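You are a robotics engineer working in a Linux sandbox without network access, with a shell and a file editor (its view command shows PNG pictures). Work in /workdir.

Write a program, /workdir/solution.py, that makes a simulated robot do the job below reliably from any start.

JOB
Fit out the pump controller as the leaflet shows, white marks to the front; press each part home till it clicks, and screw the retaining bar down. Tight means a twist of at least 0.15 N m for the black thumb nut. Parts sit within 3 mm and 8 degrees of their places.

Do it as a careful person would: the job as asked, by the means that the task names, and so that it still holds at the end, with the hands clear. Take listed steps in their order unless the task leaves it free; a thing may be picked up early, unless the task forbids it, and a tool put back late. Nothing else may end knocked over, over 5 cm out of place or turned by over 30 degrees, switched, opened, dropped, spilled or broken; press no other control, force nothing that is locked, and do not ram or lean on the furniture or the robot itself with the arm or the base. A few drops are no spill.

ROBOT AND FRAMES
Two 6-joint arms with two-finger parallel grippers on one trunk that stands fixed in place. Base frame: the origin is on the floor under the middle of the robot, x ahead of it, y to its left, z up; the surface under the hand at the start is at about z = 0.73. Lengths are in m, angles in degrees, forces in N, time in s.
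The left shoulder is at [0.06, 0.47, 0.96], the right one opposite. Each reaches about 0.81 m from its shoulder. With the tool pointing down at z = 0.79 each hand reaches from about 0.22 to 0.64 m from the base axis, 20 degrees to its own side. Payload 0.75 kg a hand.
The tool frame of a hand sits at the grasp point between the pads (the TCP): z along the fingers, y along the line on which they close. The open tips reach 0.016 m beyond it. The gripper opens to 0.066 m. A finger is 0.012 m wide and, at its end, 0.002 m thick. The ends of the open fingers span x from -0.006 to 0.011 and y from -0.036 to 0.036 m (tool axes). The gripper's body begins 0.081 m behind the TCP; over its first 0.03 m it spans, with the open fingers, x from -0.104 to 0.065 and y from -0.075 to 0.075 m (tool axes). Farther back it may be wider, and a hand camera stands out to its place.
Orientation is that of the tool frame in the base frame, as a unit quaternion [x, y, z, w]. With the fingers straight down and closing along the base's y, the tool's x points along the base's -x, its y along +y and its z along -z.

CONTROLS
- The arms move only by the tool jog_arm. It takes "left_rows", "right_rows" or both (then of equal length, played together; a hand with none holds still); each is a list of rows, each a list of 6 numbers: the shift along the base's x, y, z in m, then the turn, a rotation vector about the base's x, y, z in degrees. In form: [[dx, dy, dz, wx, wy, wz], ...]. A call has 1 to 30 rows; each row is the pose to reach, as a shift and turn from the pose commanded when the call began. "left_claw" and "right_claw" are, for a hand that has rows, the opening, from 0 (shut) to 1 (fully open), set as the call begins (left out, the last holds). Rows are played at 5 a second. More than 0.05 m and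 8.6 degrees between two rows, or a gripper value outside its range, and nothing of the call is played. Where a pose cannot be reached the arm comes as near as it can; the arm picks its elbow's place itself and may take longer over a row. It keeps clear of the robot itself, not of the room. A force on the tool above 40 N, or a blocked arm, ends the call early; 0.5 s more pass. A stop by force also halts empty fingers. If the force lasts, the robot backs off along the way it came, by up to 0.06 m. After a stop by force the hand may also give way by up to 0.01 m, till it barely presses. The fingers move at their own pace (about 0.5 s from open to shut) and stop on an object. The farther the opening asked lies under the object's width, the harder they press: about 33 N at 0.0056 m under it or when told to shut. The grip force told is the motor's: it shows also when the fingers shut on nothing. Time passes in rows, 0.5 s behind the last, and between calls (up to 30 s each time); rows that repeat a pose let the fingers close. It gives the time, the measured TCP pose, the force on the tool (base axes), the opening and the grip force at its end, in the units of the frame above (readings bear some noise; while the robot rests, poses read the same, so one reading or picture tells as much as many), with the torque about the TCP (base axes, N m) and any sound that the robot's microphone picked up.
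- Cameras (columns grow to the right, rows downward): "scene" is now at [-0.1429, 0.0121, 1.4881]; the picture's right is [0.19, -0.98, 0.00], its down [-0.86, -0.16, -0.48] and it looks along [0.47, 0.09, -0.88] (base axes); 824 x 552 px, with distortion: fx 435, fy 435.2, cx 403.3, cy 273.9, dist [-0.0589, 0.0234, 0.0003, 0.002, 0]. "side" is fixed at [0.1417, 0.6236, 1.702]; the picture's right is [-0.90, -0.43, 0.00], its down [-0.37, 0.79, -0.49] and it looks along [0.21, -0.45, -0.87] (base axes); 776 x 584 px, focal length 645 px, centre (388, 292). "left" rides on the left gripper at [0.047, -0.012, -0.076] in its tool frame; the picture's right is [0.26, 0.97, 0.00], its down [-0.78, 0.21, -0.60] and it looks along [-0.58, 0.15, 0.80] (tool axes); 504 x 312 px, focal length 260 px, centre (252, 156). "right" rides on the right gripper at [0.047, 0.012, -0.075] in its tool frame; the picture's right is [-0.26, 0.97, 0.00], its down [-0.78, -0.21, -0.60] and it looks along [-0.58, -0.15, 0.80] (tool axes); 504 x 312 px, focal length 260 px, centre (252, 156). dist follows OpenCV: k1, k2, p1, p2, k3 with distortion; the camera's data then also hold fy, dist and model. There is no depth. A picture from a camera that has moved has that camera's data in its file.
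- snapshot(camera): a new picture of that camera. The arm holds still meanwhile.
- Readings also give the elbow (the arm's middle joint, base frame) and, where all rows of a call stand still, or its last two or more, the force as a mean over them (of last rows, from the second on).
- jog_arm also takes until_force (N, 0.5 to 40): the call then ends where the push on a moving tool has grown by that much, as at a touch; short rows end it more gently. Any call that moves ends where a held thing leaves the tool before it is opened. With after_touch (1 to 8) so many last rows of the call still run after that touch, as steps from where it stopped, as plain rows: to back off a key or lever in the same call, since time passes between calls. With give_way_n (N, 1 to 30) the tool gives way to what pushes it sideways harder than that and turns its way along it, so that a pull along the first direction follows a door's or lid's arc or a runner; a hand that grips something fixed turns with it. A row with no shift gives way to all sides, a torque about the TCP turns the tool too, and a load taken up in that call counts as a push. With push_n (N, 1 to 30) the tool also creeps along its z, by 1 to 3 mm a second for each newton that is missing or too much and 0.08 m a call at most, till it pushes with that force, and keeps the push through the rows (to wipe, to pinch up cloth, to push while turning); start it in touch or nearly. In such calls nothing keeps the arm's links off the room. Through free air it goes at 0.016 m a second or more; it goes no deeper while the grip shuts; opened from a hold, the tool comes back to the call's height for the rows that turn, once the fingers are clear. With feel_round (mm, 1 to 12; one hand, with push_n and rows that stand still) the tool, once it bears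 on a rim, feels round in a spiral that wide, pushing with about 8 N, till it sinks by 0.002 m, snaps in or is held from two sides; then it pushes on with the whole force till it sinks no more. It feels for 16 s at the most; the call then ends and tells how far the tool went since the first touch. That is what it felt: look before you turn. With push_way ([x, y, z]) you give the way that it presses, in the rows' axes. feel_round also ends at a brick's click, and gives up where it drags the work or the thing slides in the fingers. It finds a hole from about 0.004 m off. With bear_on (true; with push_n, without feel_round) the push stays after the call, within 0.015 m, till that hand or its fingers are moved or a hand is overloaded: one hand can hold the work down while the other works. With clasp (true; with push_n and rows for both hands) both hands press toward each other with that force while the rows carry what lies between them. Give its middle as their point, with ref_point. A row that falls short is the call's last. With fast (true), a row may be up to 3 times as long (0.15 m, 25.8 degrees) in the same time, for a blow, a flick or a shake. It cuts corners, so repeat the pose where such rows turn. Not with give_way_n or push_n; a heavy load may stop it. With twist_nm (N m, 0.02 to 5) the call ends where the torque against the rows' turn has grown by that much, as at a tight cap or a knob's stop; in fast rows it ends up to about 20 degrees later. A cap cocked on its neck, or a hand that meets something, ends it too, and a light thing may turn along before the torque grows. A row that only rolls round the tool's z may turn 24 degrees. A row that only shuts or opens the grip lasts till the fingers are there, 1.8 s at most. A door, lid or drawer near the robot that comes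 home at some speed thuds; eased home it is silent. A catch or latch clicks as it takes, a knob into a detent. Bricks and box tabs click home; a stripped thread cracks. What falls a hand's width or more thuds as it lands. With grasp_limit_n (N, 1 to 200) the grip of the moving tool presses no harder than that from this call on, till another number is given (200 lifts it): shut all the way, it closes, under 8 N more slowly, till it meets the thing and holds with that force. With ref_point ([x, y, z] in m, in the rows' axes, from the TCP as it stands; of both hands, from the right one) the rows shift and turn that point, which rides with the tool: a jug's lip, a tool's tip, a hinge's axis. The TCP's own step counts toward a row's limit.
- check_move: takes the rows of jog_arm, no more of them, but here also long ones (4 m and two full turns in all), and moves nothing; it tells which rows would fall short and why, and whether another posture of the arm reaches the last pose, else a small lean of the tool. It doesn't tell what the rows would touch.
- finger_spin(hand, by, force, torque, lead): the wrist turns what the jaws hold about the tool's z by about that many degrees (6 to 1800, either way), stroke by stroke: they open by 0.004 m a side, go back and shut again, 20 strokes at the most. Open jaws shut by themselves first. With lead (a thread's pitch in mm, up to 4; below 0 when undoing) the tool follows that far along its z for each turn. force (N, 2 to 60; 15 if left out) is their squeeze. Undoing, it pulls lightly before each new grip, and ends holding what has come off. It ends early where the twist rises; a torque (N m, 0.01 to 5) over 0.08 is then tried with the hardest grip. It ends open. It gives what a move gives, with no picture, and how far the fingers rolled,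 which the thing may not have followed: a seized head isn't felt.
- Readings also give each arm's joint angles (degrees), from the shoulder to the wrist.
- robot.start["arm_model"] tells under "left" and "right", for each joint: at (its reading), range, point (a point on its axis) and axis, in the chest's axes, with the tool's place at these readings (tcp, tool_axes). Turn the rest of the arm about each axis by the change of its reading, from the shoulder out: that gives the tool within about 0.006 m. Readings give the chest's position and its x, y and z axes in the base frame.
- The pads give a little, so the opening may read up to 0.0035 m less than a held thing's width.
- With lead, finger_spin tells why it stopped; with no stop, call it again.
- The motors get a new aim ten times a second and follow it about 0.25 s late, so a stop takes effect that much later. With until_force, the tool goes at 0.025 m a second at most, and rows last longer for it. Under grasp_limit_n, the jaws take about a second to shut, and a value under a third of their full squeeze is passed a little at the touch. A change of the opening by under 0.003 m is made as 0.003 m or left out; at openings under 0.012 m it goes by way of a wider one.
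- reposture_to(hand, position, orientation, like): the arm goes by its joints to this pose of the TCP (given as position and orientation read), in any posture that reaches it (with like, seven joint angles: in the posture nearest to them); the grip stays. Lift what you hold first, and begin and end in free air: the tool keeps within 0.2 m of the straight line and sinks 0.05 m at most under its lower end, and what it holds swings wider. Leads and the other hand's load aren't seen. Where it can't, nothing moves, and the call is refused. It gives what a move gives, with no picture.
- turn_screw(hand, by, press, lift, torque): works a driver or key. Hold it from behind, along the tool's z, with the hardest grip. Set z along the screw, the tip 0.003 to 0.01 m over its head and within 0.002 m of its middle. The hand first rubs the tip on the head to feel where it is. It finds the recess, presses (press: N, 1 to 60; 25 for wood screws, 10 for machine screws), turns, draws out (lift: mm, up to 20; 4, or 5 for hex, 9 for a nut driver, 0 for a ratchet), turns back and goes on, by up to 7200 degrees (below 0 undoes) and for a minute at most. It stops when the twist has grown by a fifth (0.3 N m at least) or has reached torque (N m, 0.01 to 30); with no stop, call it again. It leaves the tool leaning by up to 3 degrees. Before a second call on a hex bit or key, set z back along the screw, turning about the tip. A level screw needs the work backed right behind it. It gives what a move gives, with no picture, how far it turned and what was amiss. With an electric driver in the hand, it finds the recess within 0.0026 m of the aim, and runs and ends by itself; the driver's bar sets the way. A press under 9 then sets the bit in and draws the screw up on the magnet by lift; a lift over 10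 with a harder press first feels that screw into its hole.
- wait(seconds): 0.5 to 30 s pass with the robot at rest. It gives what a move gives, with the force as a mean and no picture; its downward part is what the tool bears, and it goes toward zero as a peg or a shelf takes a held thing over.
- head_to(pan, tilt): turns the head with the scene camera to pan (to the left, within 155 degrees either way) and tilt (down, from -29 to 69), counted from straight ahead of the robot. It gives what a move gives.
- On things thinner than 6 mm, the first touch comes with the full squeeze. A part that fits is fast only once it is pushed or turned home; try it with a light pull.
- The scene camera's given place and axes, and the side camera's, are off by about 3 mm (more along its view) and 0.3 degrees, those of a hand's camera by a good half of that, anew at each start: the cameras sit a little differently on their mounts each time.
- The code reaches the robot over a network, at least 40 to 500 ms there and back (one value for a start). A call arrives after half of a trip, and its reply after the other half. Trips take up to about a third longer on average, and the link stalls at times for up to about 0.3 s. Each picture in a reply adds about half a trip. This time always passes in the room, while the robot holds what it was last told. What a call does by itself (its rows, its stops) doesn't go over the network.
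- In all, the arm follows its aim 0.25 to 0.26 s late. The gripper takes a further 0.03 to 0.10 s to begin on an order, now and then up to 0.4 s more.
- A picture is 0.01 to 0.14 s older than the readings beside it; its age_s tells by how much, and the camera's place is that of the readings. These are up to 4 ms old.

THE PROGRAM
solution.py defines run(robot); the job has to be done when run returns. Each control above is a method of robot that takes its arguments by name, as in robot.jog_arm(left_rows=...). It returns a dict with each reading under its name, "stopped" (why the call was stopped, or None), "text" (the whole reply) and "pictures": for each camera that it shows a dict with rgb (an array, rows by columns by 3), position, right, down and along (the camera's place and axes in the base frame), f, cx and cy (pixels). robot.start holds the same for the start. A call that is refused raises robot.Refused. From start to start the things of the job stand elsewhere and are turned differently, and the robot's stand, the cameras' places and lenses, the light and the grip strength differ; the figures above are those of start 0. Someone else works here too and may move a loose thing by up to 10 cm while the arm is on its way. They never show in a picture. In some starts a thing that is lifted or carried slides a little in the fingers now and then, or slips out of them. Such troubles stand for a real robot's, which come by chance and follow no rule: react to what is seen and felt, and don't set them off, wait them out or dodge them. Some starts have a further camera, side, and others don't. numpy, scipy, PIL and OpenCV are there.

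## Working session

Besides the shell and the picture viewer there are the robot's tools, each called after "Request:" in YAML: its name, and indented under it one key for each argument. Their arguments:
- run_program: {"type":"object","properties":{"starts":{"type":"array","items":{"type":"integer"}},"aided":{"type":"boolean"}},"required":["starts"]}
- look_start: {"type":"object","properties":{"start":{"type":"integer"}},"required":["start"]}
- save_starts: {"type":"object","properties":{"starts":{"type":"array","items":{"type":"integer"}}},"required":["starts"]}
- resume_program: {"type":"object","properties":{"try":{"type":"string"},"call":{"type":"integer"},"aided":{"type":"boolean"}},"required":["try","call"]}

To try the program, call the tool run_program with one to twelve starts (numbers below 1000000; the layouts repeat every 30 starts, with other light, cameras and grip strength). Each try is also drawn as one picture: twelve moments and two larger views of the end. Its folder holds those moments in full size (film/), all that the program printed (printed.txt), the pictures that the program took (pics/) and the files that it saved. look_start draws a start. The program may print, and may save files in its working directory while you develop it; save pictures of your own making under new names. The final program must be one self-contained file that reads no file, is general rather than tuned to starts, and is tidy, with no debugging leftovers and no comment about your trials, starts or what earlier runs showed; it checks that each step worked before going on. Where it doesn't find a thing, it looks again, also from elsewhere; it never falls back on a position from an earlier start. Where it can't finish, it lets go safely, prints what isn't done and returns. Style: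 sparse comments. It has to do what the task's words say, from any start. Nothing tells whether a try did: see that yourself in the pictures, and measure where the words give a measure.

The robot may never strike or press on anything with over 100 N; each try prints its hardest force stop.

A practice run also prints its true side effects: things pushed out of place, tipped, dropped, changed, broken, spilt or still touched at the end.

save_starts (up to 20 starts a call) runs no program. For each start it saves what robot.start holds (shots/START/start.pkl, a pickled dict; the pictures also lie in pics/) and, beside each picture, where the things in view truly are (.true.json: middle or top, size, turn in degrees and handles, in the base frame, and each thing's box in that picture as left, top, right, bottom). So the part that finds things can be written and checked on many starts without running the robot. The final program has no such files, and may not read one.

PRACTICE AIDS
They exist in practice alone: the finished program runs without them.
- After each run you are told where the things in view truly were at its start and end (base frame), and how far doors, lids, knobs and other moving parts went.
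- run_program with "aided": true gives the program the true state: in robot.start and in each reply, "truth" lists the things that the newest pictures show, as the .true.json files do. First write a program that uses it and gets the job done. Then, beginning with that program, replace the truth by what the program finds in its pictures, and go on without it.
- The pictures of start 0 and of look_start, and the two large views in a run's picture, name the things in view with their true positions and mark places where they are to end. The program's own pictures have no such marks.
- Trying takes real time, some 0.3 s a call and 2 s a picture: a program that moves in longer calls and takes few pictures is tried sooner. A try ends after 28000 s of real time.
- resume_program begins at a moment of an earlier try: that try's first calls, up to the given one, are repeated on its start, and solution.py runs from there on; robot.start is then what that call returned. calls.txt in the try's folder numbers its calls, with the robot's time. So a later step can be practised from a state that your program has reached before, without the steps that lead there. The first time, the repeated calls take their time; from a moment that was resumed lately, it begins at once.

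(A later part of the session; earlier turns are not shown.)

```bash
cd /workdir && cat src/ORDER && wc -l src/*.py && cat src/main.py
```

```text
kin solids place arm parts find fallen base plan work fit nuts main
   327 src/arm.py
   275 src/base.py
    74 src/fallen.py
   202 src/find.py
   166 src/fit.py
   143 src/kin.py
   101 src/main.py
    96 src/nuts.py
   124 src/parts.py
    55 src/place.py
   101 src/plan.py
   288 src/solids.py
   140 src/work.py
  2092 total


class Job(Finisher):
    """The steps of the leaflet."""

    def install(self, thing):
        """Brings a thing to its seat and makes it fast there, trying again where that fails."""
        fasten = {BAR: self.lies_home, NUT: self.screw_down}.get(thing.kind, self.press_home)
        arm, troubles = None, 0
        for attempt in range(16):
            try:
                arm = arm if thing.placed else self.place(thing, attempt)
                if thing.placed and fasten(arm, thing):
                    thing.pose, thing.placed, thing.done = thing.seat, True, True
                    return self.rebuild()
                thing.placed = False
            except Lost:
                pass
            except (Trouble, self.robot.Refused):
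                troubles += 1
                if troubles > 4:
                    raise
                thing.rough |= not thing.placed
                self.recover()
        raise Trouble('the %s did not go in' % thing.name)

    def place(self, thing, attempt):
        """One try at getting a thing into its socket or slot, or onto its studs; gives the arm."""
        insert = self.onto_studs if thing.kind.drop else self.into_slot if thing.kind.racked else self.into_socket
        arm = self.fetch(thing)
        arm.clicks = 0
        try:
            entered = insert(arm, pose(rng.normal(size=3) * [1, 1, 0] * .6 * MM * (attempt > 1) - thing.drift))
        except Lost:  # it may have fallen into its place
            entered, thing.pose = True, thing.seat
        if entered:
            self.release(arm, thing, thing.kind.opening(arm.width), .03)
            arm.settle(arm.tool, 0, 1)
            thing.placed = True
            return arm
        thing.shunned.append((arm, self.over(arm, 0)))
        thing.drift = thing.kind.racked * np.r_[np.clip(self.aside(arm) / 2, [-.0015, -.003], [.0015, .003]), 0]
        self.lift_off(arm)
        if attempt % 4 == 3:
            thing.votes *= 0
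            self.put_away(arm)
            self.recover()

    def lift_off(self, arm):
        entry = arm.thing.kind.entry
        arm.glide(shifted(arm.tool, Z * (entry + .012 - min(self.height(arm), entry))), step=4)
        self.study(arm)

    def back_off(self):
        """Raises the hand in use a little."""
        if self.busy:
            self.busy.glide(shifted(self.busy.tool, Z * .03))

    def recover(self):
        """Gets the arms out of the way and makes sure where the frame stands."""
        with contextlib.suppress(Trouble, Lost, self.robot.Refused):
            self.back_off()
            self.overview(15)

    def put_away(self, arm):
        """Sets the held thing down at a free place."""
        planner = Planner(self, arm.thing)
        places = planner.places(600)
        costs = planner.rate(places, np.arange(len(planner.holds)) == len(planner.holds) - 1, 50, FALL)[:, planner.arms.index(arm), -1]
        for k in np.argsort(costs)[:5]:
            if arm.thing and np.isfinite(costs[k]):
                with contextlib.suppress(Trouble, Lost):
                    self.set_down(arm, places[k])

    def work(self):
        self.set_up()
        for thing in sorted(self.things, key=lambda t: t.sure):
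            if not thing.stands:
                with contextlib.suppress(Trouble):
                    self.find(thing)
        for thing in self.things:
            self.install(thing)

    def clear_hands(self):
        if self.busy and self.busy.thing:
            self.put_away(self.busy)
        with contextlib.suppress(Trouble, Lost, self.robot.Refused):
            self.use(None)
        with contextlib.suppress(Lost, self.robot.Refused):
            self.back_off()


def run(robot):
    job = Job(robot)
    try:
        job.work()
    except (Trouble, robot.Refused) as trouble:
        print('Stopped: %s.' % trouble)
    job.clear_hands()
    left = [thing.name for thing in job.things if not thing.done]
    print('Not done: %s.' % ', '.join(left) if left else 'All parts are fitted and both nuts are tight.')
```

```bash
cd /workdir && cat src/plan.py && cat src/parts.py
```

```text
BACK_OFF, FALL, REGRASP = .045, .006, 5


class Planner:
    """Chooses holds and places to set a thing down, so that it gets from where it is to its seat."""

    def __init__(self, bench, thing):
        self.thing, self.kind, self.room, self.arms = thing, thing.kind, bench.room(thing), list(bench.arms.values())
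        self.holder = next((arm for arm in self.arms if arm.thing is thing), None)
        self.goals = thing.seat @ self.kind.goals
        self.consider(0)

    def consider(self, shallower):
        """Takes up the holds, with the present one last, and what each costs at the start and at the seat."""
        self.holds, self.widths, self.costs = self.kind.holds(shallower)
        if self.holder:
            present = [inv(self.holder.grasp)], [self.holder.width], [0]
            self.holds, self.widths, self.costs = map(np.concatenate, zip(self.kind.holds(shallower), present))
            self.first = np.full((1, 2, len(self.holds)), np.inf, 'f4')
            self.first[0, self.arms.index(self.holder), -1] = 0
        else:
            self.first = self.rate(self.thing.pose[None], True, 50)
        self.last = self.rate(shifted(self.goals, Z * self.kind.drop), True, self.kind.seat_tilt, self.kind.drop / 2, True)
        self.last += (self.goals[:, 2, :1, None] / .05) ** 2

    def places(self, count, any_face=False):
        """Free poses in which the thing can rest."""
        stands = np.reshape([T for T in self.thing.stands if self.room.clearance(apply(T, self.kind.centre)[None]) > .003], (-1, 4, 4))
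        if self.kind.racked and not any_face:
            return stands
        R = np.array([R for R, _ in self.kind.faces])[rng.choice(len(self.kind.faces), 8 * count, p=None if any_face else self.kind.liking)]
        T = self.kind.resting(rot(Z, rng.uniform(0, 360, len(R))) @ R, rng.uniform([-.165, -.41, 0], [.11, .41, 0], (len(R), 3)))
        T = np.concatenate([np.reshape(self.thing.stops, (-1, 4, 4)), T])
        T = T[np.all(np.abs(apply(T, self.kind.model.corners)[..., :2] - [-.03, 0]) < [.16, .435], (1, 2))]
        shadow = apply(T, self.kind.skin[::3]) * [1.15, 1.15, 0] - apply(T, self.kind.centre[None]) * [.15, .15, 0]
        return np.concatenate([stands, T[self.room.headroom(shadow, 1)[0] > -MM][:count]])

    def rate(self, P, useful, usual_tilt, fall=0, exact=False):
        """What each hold of each arm costs at some poses of the thing; the present hold may let it fall a little, or be checked exactly."""
        costs = np.full((len(P), 2, len(self.holds)), np.inf, 'f4')
        tilt = np.arccos(np.clip(-P[:, 2, :3] @ self.holds[:, :3, 2].T, -1, 1)) / DEG
        for width in np.unique(self.widths):
            pairs = np.argwhere((tilt < 62) & (self.widths == width) & useful)
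            points = hand_points(self.kind.opening(width), *EDGES).astype('f4')
            for some in np.array_split(pairs, len(pairs) // 3000 + 1):
                T = P[some[:, 0]] @ self.holds[some[:, 1]]
                near, wide = self.room.headroom(apply(T.astype('f4'), points), 0, 1)
                present = (some[:, 1] == len(self.holds) - 1) & bool(self.holder)
                eased = near[present] + fall
                if exact and present.any():
                    way_down = shifted(T[present, None], np.outer([0, .005, .01, .02, .04], Z))
                    eased = np.maximum(eased, self.room.clearance(apply(way_down, hand_points(width + .006))).min(1) - MM)
                near[present] = np.maximum(near[present], np.minimum(eased, 1.3 * MM))
                free = (near > 1.2 * MM) & (self.room.headroom(apply(T, np.outer([-.14, -.2], Z)), 2)[0] > .035)
                (i, j), T = some[free].T, T[free]
                cost = 3 * MM / near[free] + 1.5 * (wide[free] < MM) + self.costs[j] / 2 + (tilt[i, j] / usual_tilt) ** 2
                for k, arm in enumerate(self.arms):
                    slack = arm.slack(np.stack([T, shifted(T, -BACK_OFF * T[:, :3, 2]), shifted(T, self.kind.lift * Z)])).min(0)
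                    failed = sum((norm((T - S)[:, :3, 3]) < .04) & (np.sum(T[:, :3, :3] * S[:3, :3], (1, 2)) > 2.8)
                                 for which, S in self.thing.shunned if which is arm)
                    costs[i, k, j] = np.where(slack > 1, cost + 8 / (np.abs(slack) + 1) + 2 * failed, np.inf)
        return costs

    def next_step(self):
        """The arm, its hold and its width, the pose to bring the thing to, and whether that is the seat."""
        goals = self.goals
        for count, effort, enough in (0, 0, 7), (1200, 0, 17), (1500, 1, 40), (1000, 2, 50), (1500, 3, np.inf):
            if effort > 1:
                self.consider(effort)
            if np.isinf(self.first).all():
                continue
            useful = np.isfinite(np.concatenate([self.first, self.last])).any((0, 1)) | (effort > 0)
            P = np.concatenate([[pose()], goals, self.places(count, effort > 2 or (effort > 1 and self.kind.racked))])
            costs = np.concatenate([self.first, self.last, self.rate(P[1 + len(goals):], useful, 50, FALL)])
            if self.holder:
                costs[:, 1 - self.arms.index(self.holder), -1] = np.inf
            total, rows, columns = cheapest(costs.reshape(len(P), -1), 1 + len(goals))
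            if total < enough:
                self.thing.stops = P[rows[:-1]]
                arm, hold = divmod(columns[0], len(self.holds))
                return self.arms[arm], self.holds[hold], self.widths[hold], P[rows[0]], rows[0] <= len(goals)
        raise Trouble('no way was found to bring the %s to its place' % self.thing.name)


def cheapest(costs, spots):
    """The cheapest way from row 0 to one of the rows before `spots`, setting down three times at most: cost, rows, columns."""
    best, holding, stages = (np.inf, [], []), costs[0], []
    for regrasps in range(4 if len(costs) > spots else 1):
        stages.append((holding, (holding + costs).min(1)))
        p = 1 + stages[-1][1][1:spots].argmin()
        if stages[-1][1][p] < best[0]:
            rows, columns = [p], []
            for k in range(regrasps, -1, -1):
                columns.insert(0, (stages[k][0] + costs[rows[0]]).argmin())
                if k:
                    rows.insert(0, spots + (stages[k - 1][1][spots:] + costs[spots:, columns[0]]).argmin())
            best = stages[-1][1][p], rows, columns
        holding = (stages[-1][1][spots:, None] + costs[spots:]).min(0, initial=np.inf) + REGRASP
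    return best


PAD_X, TIP = 3.8 * MM, 15.15 * MM
UPRIGHT, ON_FRONT, ON_BACK, ON_LEFT, ON_RIGHT, ON_TOP = np.eye(3), rot(Y, -90), rot(Y, 90), rot(X, -90), rot(X, 90), rot(X, 180)


class Kind:
    """A part's shape in its seated axes, the faces it may rest on with their oddness, and the ways to grip it."""

    def __init__(self, solids, centre, faces, grips, depths, yaws=np.arange(0, 360, 15), lift=.03, spare=.011, seat_tilt=22, likenesses=(0,), leans=(0,),
                 entry=.0083, drop=0, racked=False, tips=((0, 0, -8.3),), flips=(X, Y, Z)):
        self.model, self.centre, self.faces, self.yaws = Model(solids), np.array(centre) * MM, faces, yaws
        self.lift, self.spare, self.seat_tilt = lift, spare, seat_tilt
        self.goals = np.array([pose(R=rot(Z, yaw) @ rot(Y, lean)) for yaw in likenesses for lean in leans])
        liking = np.array([3 if R is UPRIGHT else odd == 0 for R, odd in faces])
        self.liking = liking / liking.sum()
        self.skin = self.model.skin(6)
        self.top = Z * self.model.high[:, 2].max()
        self.radius = norm(self.skin - self.centre).max()
        self.flips = [pose(self.centre + .002 * Z, rot(axis, 180)) @ pose(-self.centre - .002 * Z) for axis in flips]
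        self.highest = .011 if racked else entry - .001
        self.grips, self.depths, self.entry, self.drop, self.racked, self.tips = grips, depths, entry, drop, racked, np.array(tips) * MM

    @functools.lru_cache(None)
    def holds(self, shallower):
        """Tool poses in the part's axes, with the width gripped and a cost for each; also some steps shallower than usual if asked."""
        poses, widths, costs = [], [], []
        depths = np.r_[self.depths, self.depths[-1] + np.diff(self.depths)[-1] * np.arange(1, shallower + 1)]
        for axis, point, width, cost in self.grips:
            side, angle, depth = grid([-1, 1], np.arange(0, 360, 5), np.arange(len(depths)))
            y, z = np.outer(side, axis), rot(axis, angle) @ (X if axis is Z else -Z)
            T = pose(np.array(point) * MM, np.stack([np.cross(y, z), y, z], -1))
            T = T @ pose(np.outer(depths[depth] * MM - TIP, Z) - PAD_X * X)
            free = self.model.distance(apply(T, hand_points((width + 4) * MM)), MM).min(-1) > 0
            poses += [T[free]]
            widths += [width * MM] * free.sum()
            from_behind = self.racked * (T[free, 0, 0] > 0)  # the hand's camera then hardly sees how a card is tilted
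            costs += [cost + (depth[free] / (len(self.depths) - 1)) ** 2 * 2.5 + 1.5 * from_behind]
        return np.concatenate(poses), np.array(widths), np.concatenate(costs)

    def aspects(self):
        """For many ways of looking at the part: the way, some points seen, their solids and their weights."""
        aspects = []
        for way in unit(rng.normal(size=(500, 3))):
            eye = self.centre + .27 * way
            rays = unit(np.cross(way, rng.uniform(-1, 1, (4000, 3))) * self.radius - .27 * way)
            depth, solid, _ = self.model.cast(eye, rays)
            hits = np.flatnonzero(solid >= 0)
            odds = np.bincount(solid[hits])[solid[hits]] ** -.5
            some = rng.choice(hits, 90, p=odds / odds.sum())
            aspects.append((way, (eye + rays[some] * depth[some, None]).astype('f4'), solid[some], np.full(90, odds.sum() / 90)))
        return [np.array(column) for column in zip(*aspects)]

    def opening(self, width):
        return min(width + self.spare, OPEN)

    def resting(self, R, place):
        """Poses turned by R with the centre over a place and the lowest point at its height."""
        corners = (self.model.corners - self.centre) @ np.swapaxes(R, -1, -2)
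        return pose(place - R @ self.centre - corners[..., 2:].min(-2) * Z, R)


def plug_kind(colour):
    solids = [box(-7.7, 7.7, -15.35, 15.35, 0, 17.6, colour), prism(keyed(0, 0, 4, 9, 12.05), -8.3, 0, colour),
              box(-8.2, -4.4, -14.7, 14.7, 11.4, 17.95, (215, 215, 215))]
    solids += [prism(disc(2.1, y, 2.5, 6), 16.6, 18, (200, 200, 200)) for y in (-11.45, -3.8, 3.8, 11.45)]
    faces = [(ON_FRONT, 0), (UPRIGHT, .02), (ON_BACK, .04), (ON_TOP, .05), (ON_LEFT, .05), (ON_RIGHT, .05)]
    return Kind(solids, (0, 0, 7.5), faces, [(Y, (0, 0, 9.5), 31, 0), (X, (0, 0, 9.5), 16, .5), (Z, (0, 0, 4.8), 26, 6)], (7, 5, 3))


def card_kind(colour):
    solids = [box(-50, 50, -.9, .9, 8, 88, CARD_GREEN), box(-36, 20, -.9, .9, 0, 8, (150, 120, 40), weight=.5),
              box(-30, 21.8, -6.8, 6.8, 84.5, 105.8, colour), box(-30.4, -20.8, -7.4, 7.4, 92.2, 106.8, WHITE)]
    grips = [(Y, (x, 0, 96), 14, cost) for x, cost in ((-4, 0), (-13, .5), (9, .5))] + [(X, (-4.4, 0, 99), 52, 6)]
    return Kind(solids, (-1, 0, 58), [(rot(X, 86.2), 0), (rot(X, -86.2), 0)], grips, (9, 6), lift=.075, entry=.0537, racked=True,
                tips=[(-50, 0, 8), (50, 0, 8)], flips=[Z])


AMBER, STEEL = (185, 135, 60), (185, 185, 190)
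RELAY = Kind([box(-10.2, 10.2, -13.75, 13.75, 5.1, 34.6, AMBER), box(-10.35, 10.35, -13.9, 13.9, 0, 5.1, BLACK),
              prism(keyed(0, 0, 6.1, 7, 10.1), -8.2, 0, METAL), box(-10.6, -5, -8, 8, 29, 35.2, WHITE, weight=.5)], (0, 0, 15),
             [(ON_FRONT, 0), (UPRIGHT, .02), (ON_BACK, .04), (ON_TOP, .05), (ON_LEFT, .05), (ON_RIGHT, .05)],
             [(Y, (0, 0, 18), 28, 0), (X, (0, 0, 18), 21, .5), (Z, (0, 0, 13.2), 43, 6)], (8, 5.5, 3))
FINS = [box(-19.1, 28.2, y - 1, y + 1, *z, colour, weight) for y in np.linspace(-18.25, 18.25, 7)
        for z, colour, weight in (((44.5, 54.75), (140, 140, 145), .08), ((54.75, 54.85), (210, 210, 212), .25))]
SUPPLY = Kind([box(-28.75, 28.75, -19.5, 19.5, 0, 44.5, STEEL), prism(keyed(0, 0, 20, 9, 12), -8.2, 0, BLACK),
               box(-29.5, -20.9, -12.2, 12.2, 29.9, 45.2, WHITE, weight=.7)] + FINS, (0, 0, 24),
              [(ON_LEFT, 0), (UPRIGHT, .02), (ON_RIGHT, .02), (ON_FRONT, .05), (ON_BACK, .05), (ON_TOP, .05)],
              [(Y, (0, 0, 25), 40, 0), (X, (0, 0, 25), 58, 1)] + [(X, (0, y, z), 58, 5) for y in (-9, 9) for z in (13, 37)]
              + [(Z, (x, y, 27.4), 55, 7) for x in (-12, 0, 15) for y in (-18.5, 18.5)], (10, 6, 3))
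BAR = Kind([box(-9, 9, -102, 102, 0, 8, (215, 215, 220))] + [prism(disc(0, y, 3.2, 8), -.05, 8.05, BLACK) for y in (-92, 92)], (0, 0, 4),
           [(UPRIGHT, 0), (ON_FRONT, .05)], [(X, (0, y, 4), 18, (y / 30) ** 2) for y in range(-96, 97, 16)], (4.5, 3), np.arange(0, 180, 5),
           spare=.005, seat_tilt=40, likenesses=(0, 180), leans=(0, -3, 3, -6, 6), entry=.02, drop=.006,
           tips=[(0, -92, 0), (0, 92, 0)], flips=())
NUT = Kind([prism(disc(0, 0, 11.3, 20), 0, 13.7, (75, 77, 83)), prism(disc(0, 0, 2.7, 8), -.05, 13.75, (10, 10, 10))], (0, 0, 7),
           [(UPRIGHT, 0)] + [(rot(Z, a) @ ON_FRONT, .05) for a in range(0, 180, 15)],
           [(rot(Z, a) @ Y, (0, 0, 8), 23, 0) for a in range(0, 180, 15)], (5, 3), np.zeros(1), spare=.009, seat_tilt=25, entry=.012, drop=.004, tips=[(0, 0, 0)], flips=())


class Thing:
    """A part, where it belongs and what is known of where it is."""

    def __init__(self, name, kind, look, seat, stands=()):
        self.name, self.kind, self.look, self.seat, self.stands = name, kind, look, pose(np.array(seat) * MM), stands
        self.pose, self.rough, self.merit, self.votes = None, True, 0, np.zeros(1 + len(kind.flips))
        self.last_seen, self.ruled_out, self.stops, self.shunned, self.doubts = None, [], [], [], 0
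        self.sure = .95 if look == 'grey' else .75  # plain grey is easily mistaken, so its fit has to be better
        self.lean, self.drift, self.placed, self.caught, self.done = pose(), 0, False, False, False

    @property
    def centre(self):
        return apply(self.pose, self.kind.centre)


def kit():
    """The parts in the order of the leaflet."""
    rack = [pose(np.array([25, y, 0]) * MM, rot(Z, yaw)) for y in RACK_Y for yaw in (0, 180)]
    return ([Thing(name + ' plug', plug_kind(colour), name, (-55, y, RIM)) for (name, colour), y in zip(PLUGS.items(), (-75, -135))]
            + [Thing(name + ' relay', RELAY, 'amber', (x, -142, RIM)) for name, x in (('rear', 52.2), ('front', 0))]
            + [Thing('supply module', SUPPLY, 'steel', (28.1, -80, RIM))]
            + [Thing(name + ' card', card_kind(colour), 'card', (0, SLOT_Y[name], 26), rack) for name, colour in CARDS.items()]
            + [Thing('retaining bar', BAR, 'bar', (38, 64, POST_TOP), [pose([-.105, .31, .0118])])]
            + [Thing(name + ' thumb nut', NUT, 'black', (x, y, POST_TOP + 8)) for name, (x, y) in zip(('left', 'right'), POSTS)])
```

```bash
cd /workdir && cat src/base.py src/fallen.py
```

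```text
PARK = {'left': pose([.27, .44, 1.08], DOWN), 'right': pose([.25, -.56, 1.08], DOWN)}
BODY = Model([box(-300, 193, -700, 700, 600, 848, BLACK)] + [prism(disc(60, y, 128, 8), 848, 995, BLACK) for y in (-470, 470)], 500)
AROUND = Model([box(210, 450, 0, 460, -10, 260, WHITE), box(205, 450, -310, 0, -10, 125, WHITE, 0),
                box(215, 450, -700, -310, -10, 50, WHITE, 0), box(-600, 600, 600, 700, -10, 900, WHITE, 0),
                box(215, 600, -1200, -645, -10, 900, WHITE, 0)])
LEANS = np.unique((lambda az, lean, roll: rot(Z, az) @ rot(Y, lean) @ rot(Z, roll - az) @ DOWN)(
    *grid(np.arange(0, 360, 30), [0, 15, 30, 45], np.arange(0, 360, 22.5))).round(9), axis=0)


def facing(way, weight):
    """A cost of tool poses that is low where the hand's camera looks this way."""
    return lambda T: -weight * T[:, :3, :3] @ unit([-.3, 0, 1]) @ unit(way)


class Bench:
    """The two arms and what is known of the things on the board."""

    def __init__(self, robot):
        self.robot, self.base, self.things = robot, pose(), kit()
        self.arms = {hand: Arm(robot, hand) for hand in HANDS}
        self.busy = None
        self.frame, self.frame_doubt, self.assembly, self.fixed = pose(), np.zeros((6, 6)), FRAME, FIXED

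    def rebuild(self):
        """Models the frame with the parts that are home in it, by itself and with the board."""
        self.assembly = Model(FRAME.solids + [s for t in self.things if t.done for s in solids_at(t.kind.model, inv(self.frame) @ t.seat, .5)])
        self.fixed = Model(BOARD.solids + solids_at(self.assembly, self.frame))

    def known(self, but=None):
        return [(t.kind.model, t.pose) for t in self.things if t.pose is not None and not t.done and t is not but]

    def scenery(self, but=None):
        held = [(arm.thing.kind.model, arm.tool @ arm.grasp) for arm in self.arms.values() if arm.thing not in (None, but)]
        return [(self.fixed, pose())] + self.known(but) + held

    def room(self, but=None):
        return Room([(self.fixed, pose()), (AROUND, pose()), (BODY, self.base)] + self.known(but))

    def set_up(self):
        for hand, arm in self.arms.items():
            arm.reposture(solve(hand, PARK[hand]))
        for pan, tilt in (self.robot.start['head pan, tilt'], (0, 52), (25, 55), (-25, 55)):
            self.robot.head_to(pan=pan, tilt=tilt)
            frame, score = find_frame(Picture(self.robot.snapshot(camera='scene')['pictures']['scene']))
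            if score > .4:
                break
        else:
            raise Trouble('the controller frame was not found')
        self.base = inv(frame)
        for hand, arm in self.arms.items():
            arm.sense = Sense(hand, self.base, arm.sense.mount)
        pic = self.overview()
        read_rack(pic, [t for t in self.things if t.look == 'card'])
        self.seek(pic, [t for t in self.things if t.look != 'grey'])

    def overview(self, frame_doubt=0):
        """A picture from the head, with both arms out of the way; it also finds a frame that may be so many mm off."""
        self.use(None)
        pic = Picture(self.robot.snapshot(camera='scene')['pictures']['scene'])
        pic.place = self.base @ pic.told
        pic.spread = carried(pic.place, doubt(4, .4))
        pic.hidden = pic.cover(BODY, inv(pic.place) @ shifted(self.base, [-.013, 0, -.013]), 0)
        if frame_doubt:
            self.doubt_frame(frame_doubt)
            self.follow_frame(pic)
            self.doubt_frame(1.5)
        fit = best_fit(pic, seen_from(pic.place, self.scenery()), pic.spread)
        pic.place, pic.spread, pic.fixed = inv(fit.pose), doubt(.5, .1), self.fixed
        pic.cast = colour_cast(pic, self.scenery())
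        return pic

    def use(self, arm):
        """Parks the other arm; at its first use an arm takes its bearings from the frame."""
        if self.busy not in (None, arm):
            self.busy.travel(self.base @ PARK[self.busy.hand], self.room())
        self.busy = arm
        if arm and len(arm.sense.seen) < 2:
            side = 1 if arm.hand == 'left' else -1
            for point, distance in ((-.04, .14 * side, .05), .15), ((-.06, .17 * side, .03), .11):
                self.view(arm, np.array(point), distance, margin=.025)
                self.look(arm)

    def look(self, arm):
        """A picture from the hand, placed on the board by the fixed things that it shows."""
        for _ in range(2):
            pic = arm.snap()
            if self.frame_doubt[0, 0] > (.45 * MM) ** 2:
                self.follow_frame(pic)
            fit = best_fit(pic, seen_from(pic.place, self.scenery()), pic.spread)
            if fit.score > .36 or fit.length < 600 or self.frame_doubt[0, 0] > (6 * MM) ** 2:
                break
            self.doubt_frame(6)
        pic.placed = fit.score > .42 and fit.length > 250 and fit.surprise < 25
        if pic.placed:
            arm.sense.learn(arm.q, inv(fit.measured), fit.noise)
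            pic.place, pic.spread = arm.tool @ arm.sense.mount, inv(inv(pic.spread) + fit.knowledge)
        pic.fixed, pic.cast = self.fixed, colour_cast(pic, self.scenery())
        return pic

    def doubt_frame(self, mm):
        """The frame stands loose on the board, and a push may shift it."""
        self.frame_doubt = self.frame_doubt + doubt([mm, mm, 0], [0, 0, .3 * mm])

    def follow_frame(self, pic):
        frame, rest = (self.assembly, self.frame), self.scenery()[1:]
        place, spread = pic.place, pic.spread
        fit = best_fit(pic, seen_from(place, [(BOARD, pose()), frame] + rest), spread)
        if fit.score > .45 and fit.length > 150 and fit.surprise < 12:
            place, spread = inv(fit.pose), inv(inv(spread) + fit.knowledge)
        spread = carried(inv(self.frame), spread) + self.frame_doubt
        fit = best_fit(pic, seen_from(place, [frame, (BOARD, pose())] + rest), spread, keep=3)
        if fit.score > .42 and fit.length > 250:
            gain = self.frame_doubt @ inv(spread + fit.noise)
            move = self.frame @ screw(gain @ unscrew(inv(self.frame) @ place @ fit.measured)) @ inv(self.frame)
            self.frame, self.frame_doubt = move @ self.frame, self.frame_doubt - gain @ self.frame_doubt
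            for thing in self.things:
                thing.seat = move @ thing.seat
                if thing.placed:
                    thing.pose = move @ thing.pose
            self.rebuild()

    def view(self, arm, point, distance, wish=facing(-Z, 100), margin=.012):
        """Goes to where the hand's camera sees a point between the finger tips."""
        T = pose(point - distance * (LEANS @ [-.15 if distance < .16 else -.35, 0, 1]), LEANS)
        T = T[arm.slack(T) > 3]
        cost = np.abs(arm.sense.joints(T) - arm.q).max(1) / DEG * .3 + wish(T)
        self.go_to_any(arm, T[np.argsort(cost)], self.room(), margin)
        if arm.gap < .045 and arm.clearance(arm.tool, self.room(), OPEN) > .004:
            arm.claw(OPEN)

    def go_to_any(self, arm, goals, room, margin):
        """Goes to the first of some poses that is free and has a free way to it."""
        free = (goal for some in np.array_split(goals, len(goals) // 20 + 1) if len(some)
                for goal in some[arm.clearance(some, room, load=arm.load, within=margin + MM) > margin])
        for goal in itertools.islice(free, 4):
            with contextlib.suppress(Trouble):
                arm.travel(goal, room)
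                return goal
        raise Trouble('the %s hand cannot get there' % arm.hand)

    def nearest_arm(self, point):
        """The arm in use, unless the other is much nearer."""
        return min(self.arms.values(), key=lambda arm: max(norm(apply(self.base, SHOULDER[arm.hand]) - point), .62) - .02 * (arm is self.busy))

    def seek(self, pic, things):
        """Gives the missing ones of these things a rough pose if the picture shows them."""
        plan = Map(pic)
        for thing in sorted((t for t in things if t.pose is None), key=lambda t: -t.kind.radius):
            others = [t for t in self.things if t.pose is not None]

            def is_new(point):
                return all(norm((point - q)[:2]) > .015 for q in thing.ruled_out + [t.centre for t in others])

            fits = [rest_fit(pic, thing.kind, T, self.scenery()) for T in thing.stands if is_new(apply(T, thing.kind.centre))]
            fits = [fit for fit in fits if fit.merit > .6]
            for point in [p for p in plan.blobs(thing.look, others, thing.last_seen) if is_new(p)][:4]:
                if max([fit.merit for fit in fits], default=0) < .85:
                    fit = locate(pic, thing.kind, point, self.scenery())
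                    fits += [fit] if fit and fit.merit > .68 and is_new(apply(fit.on_board, thing.kind.centre)) else []
            if fits:
                thing.pose, thing.rough, thing.votes = max(fits, key=lambda f: f.merit).on_board, True, 0 * thing.votes

    def confirm(self, pic, thing, least=.62):
        """Fits a thing anew in a near picture; tells whether it is there. A flat view that shows a change leaves it rough."""
        kind, T, others = thing.kind, thing.pose, self.scenery(thing)
        flat = unit(thing.centre - pic.place[:3, 3])[2] > -.65 and not thing.rough
        on_stand = any(gap_between(T, S)[0] < 4 for S in thing.stands)
        stay = part_fit(pic, kind, T, others, at_centre(kind, T, [1.5, 1.5, .4], [.7, .7, 3]) + carried(inv(T), pic.spread))
        trust = .15 * (1 + thing.doubts) if flat else .04 * (not thing.rough or on_stand)

        def best(*fits):
            return max(filter(None, fits), key=lambda f: f.merit + trust * (f is stay))

        fit = best(stay, rest_fit(pic, kind, T, others))
        if not on_stand and (thing.rough or fit.merit < thing.merit - .15):
            fit = best(fit, locate(pic, kind, thing.centre, others))
        if not on_stand and not flat:
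            fit = best(fit, refit(pic, kind, fit.on_board, others))
        unlike = np.max(gap_between(T @ np.array([pose()] + kind.flips), fit.on_board), 0)
        votes = thing.votes[np.arange(len(unlike)) ^ unlike.argmin()] * (unlike.min() < 20)
        if not flat:
            fit, votes = right_way(votes, [fit] + flipped_fits(pic, kind, fit.on_board, others))
        things = seen_from(pic.place, [(kind.model, fit.on_board)] + others)
        if not on_stand and seen_through(pic, things) > .4:
            return False
        least = max(least - .12 * stands_out(pic, things), .62)
        stays = fit is stay and trust and min(fit.score - .28, fit.merit - .5) > -.1 * thing.doubts * flat
        if flat and not stays:
            thing.rough, thing.doubts = True, thing.doubts + 1
            if fit.merit > least:
                thing.pose, thing.votes = fit.on_board, votes
        elif stays or (fit.merit > least and fit.score > .27):
            thing.pose, thing.votes, thing.rough, thing.merit = fit.on_board, votes, False, fit.merit
        else:
            return False
        return True

    def inspect(self, thing, least):
        """Looks at a roughly known thing from near by, and at others in the same picture."""
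        arm = self.nearest_arm(thing.centre)
        self.use(arm)
        self.view(arm, thing.centre, .06 + 1.1 * thing.kind.radius)
        pic = self.look(arm)
        for other in self.things:
            if other is not thing and other.pose is not None and other.rough and not other.stands:
                q = apply(inv(pic.place) @ other.pose, other.kind.skin)
                if norm(q).max() < .2 and pic.shows(pic.pixels(q)).all():
                    self.confirm(pic, other, other.sure + .1)
        self.check(pic, thing, least)

    def check(self, pic, thing, least=.62):
        """Tells whether a thing is surely about where it was; if it is gone, seeks it in the rest of the picture."""
        if self.confirm(pic, thing, least):
            return not thing.rough
        self.rule_out(thing)
        self.seek(pic, [thing])
        return False

    def rule_out(self, thing):
        if thing.rough:
            thing.ruled_out.append(thing.centre)
        if not thing.rough or thing.doubts:
            thing.last_seen = thing.centre * [1, 1, 0]
        thing.pose = None

    def pursue(self, thing, pic, least):
        """Inspects the places where a thing may be, by what is known or by a picture; tells whether it was found."""
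        for _ in range(5):
            if thing.pose is None and pic:
                self.seek(pic, [thing])
            if thing.pose is None or not thing.rough:
                break
            try:
                self.inspect(thing, least)
            except Trouble:
                self.rule_out(thing)
        return thing.pose is not None and not thing.rough

    def look_over(self, point):
        """A picture of the board round a point from a hand, or of all of it from the head."""
        if point is None:
            return self.overview()
        arm = self.nearest_arm(point)
        self.use(arm)
        with contextlib.suppress(Trouble):
            self.view(arm, point, .18)
            return self.look(arm)

    def comb(self, thing):
        """Seeks a thing that may lie anyhow, near where it was last seen, in pictures from several sides."""
        size, arm, pics = min(thing.kind.radius, .07), self.nearest_arm(thing.last_seen), []
        self.use(arm)
        for way in (0, 0, -1), (0, .6, -1), (.6, 0, -1), (0, -.6, -1):
            with contextlib.suppress(Trouble):
                self.view(arm, thing.last_seen + Z * size / 2, .145 + size, facing(way, 300))
                pics.append(self.look(arm))
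        merit, T = fallen_pose(pics, thing.kind, thing.last_seen, self.scenery()) if pics else (0, None)
        if merit > thing.sure - .2:
            thing.pose, thing.rough, thing.merit, thing.votes = T, merit < thing.sure - .05, merit, 0 * thing.votes

    def find(self, thing):
        """Makes sure where a thing is, looking from the head and from the hands as needed."""
        lookouts = [np.array([x, y, 0]) for y in np.arange(-.42, .43, .12) for x in (-.15, -.04, .08)]
        if thing.last_seen is not None:
            lookouts.sort(key=lambda point: norm(point - thing.last_seen))
        for least, points in (thing.sure, [None]), (thing.sure - .12, [None] + lookouts):
            thing.ruled_out = []
            if not self.pursue(thing, None, least) and thing.last_seen is not None:
                self.comb(thing)
            if self.pursue(thing, None, least) or any(self.pursue(thing, self.look_over(point), least) for point in points):
                thing.ruled_out = []
                return
        raise Trouble('the %s was not found' % thing.name)


class Witness:
    """A placed picture that tells how much better a part, in some poses, explains its colours than the known things do."""

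    def __init__(self, pic, kind, others):
        self.pic, self.kind = pic, kind
        px = np.stack(np.meshgrid(*[np.arange(0, n, 2) for n in pic.size]), -1)
        parts = [trace(seen_from(pic.place, others), rays)[:2] for rays in np.array_split(pic.rays(px.reshape(-1, 2)), 8)]
        depth, due = (np.concatenate(part) for part in zip(*parts))
        tone = np.log(pic.sample(px, cv2.GaussianBlur(pic.rgb.astype('f4'), (0, 0), .8)) + 20) - pic.cast
        known = cv2.dilate(np.nan_to_num(suits(tone, due.reshape(tone.shape)), nan=1), np.ones((2, 2)))
        self.gains = np.array([np.log((suits(tone, colour) + .1) / (known + .1)) * pic.shows(px) for colour in kind.model.colours], 'f4')
        self.depth = depth.reshape(known.shape)

    def gain(self, q, solid, gains):
        i, j = (np.clip(np.rint(k / 2), 0, n - 1).astype('i4') for k, n in zip(self.pic.pixels(q).T[::-1], self.depth.shape))
        return gains[solid, i.T, j.T] * (norm(q) < self.depth[i.T, j.T] + .004)

    def spots(self, points, solid):
        """How much the picture speaks for a solid of the part being at each of some points."""
        return self.gain(apply(inv(self.pic.place), points), solid, cv2.GaussianBlur(np.maximum(self.gains[solid], 0), (0, 0), 2)[None].repeat(solid + 1, 0))

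    def support(self, T):
        ways, points, solids, weights = self.kind.aspects
        T = inv(self.pic.place) @ T
        view = (np.einsum('nk,nkj->nj', -apply(T, self.kind.centre), T[:, :3, :3]) @ ways.T).argmax(1)
        return (self.gain(apply(T.astype('f4'), points[view]), solids[view], self.gains) * weights[view]).sum(1)


def rough_poses(witnesses, kind, near):
    """Different poses, of any tilt, that best explain the colours of some pictures."""
    anchor = np.array(kind.grips[0][1]) * MM
    solid = kind.model.cast(anchor + Y, -Y[None])[1][0]
    points = near + np.c_[tuple(grid(*[np.arange(-.16, .16, .005)] * 2, np.arange(0, .19, .005)))]
    odds = np.sum([np.sqrt(w.spots(points, solid)) for w in witnesses], 0) ** 8 + 1e-9
    T = pose(points[rng.choice(len(points), 40000, p=odds / odds.sum(dtype='f8'))], Rotation.random(40000, rng).as_matrix())

    def support(T):
        T = T @ pose(-anchor)
        sunk = np.maximum(-.012 - apply(T, kind.model.corners)[..., 2].min(-1), 0)
        return np.concatenate([sum(w.support(some) for w in witnesses) for some in np.array_split(T, len(T) // 4000 + 1)]) - sunk / MM

    score = support(T)
    for count, size in (400, 1), (300, .7), (200, .5), (120, .35), (80, .25), (80, .15):
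        T = T[np.argsort(-score)[:count], None] @ screw(rng.normal(size=(count, 40, 6)) * np.repeat([5 * MM, 14 * DEG], 3) * size * (np.arange(40) > 0)[:, None])
        score = support(T.reshape(-1, 4, 4)).reshape(count, -1)
        T, score = T[np.arange(count), score.argmax(1)], score.max(1)
    chosen = []
    for S in T[np.argsort(-score)] @ pose(-anchor):
        if all(norm(apply(S, kind.model.corners) - apply(other, kind.model.corners)).max() > .15 * kind.radius for other in chosen):
            chosen.append(S)
    return chosen[:12]


def joint_fit(pics, kind, T, others):
    """The merit and the pose of a part fitted to some pictures one after the other."""
    for shift, turn, spans in (2, 3, None), (1, 1.5, (3, 2)):
        spread, merits, weights = at_centre(kind, T, shift, turn), [], []
        for pic in pics:
            fit = part_fit(pic, kind, T, others, spread + carried(inv(T), pic.spread), spans)
            T, spread = fit.on_board, inv(inv(spread) + inv(fit.noise + carried(inv(T), pic.spread)))
            merits.append(fit.merit)
            weights.append(np.sqrt(fit.length + 1))
    through = np.mean([seen_through(pic, seen_from(pic.place, [(kind.model, T)] + others)) for pic in pics])
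    return np.average(merits, weights=weights) - max(through - .25, 0), T


def fallen_pose(pics, kind, near, others):
    """The merit and the pose of a part that has fallen near a point and may lie anyhow."""
    poses = rough_poses([Witness(pic, kind, others) for pic in pics], kind, near)
    fits = [joint_fit(pics, kind, T, others) for T in poses]
    best = max(fits, key=lambda f: f[0])[1]
    return max(fits + [joint_fit(pics, kind, best @ flip, others) for flip in kind.flips], key=lambda f: f[0])
```

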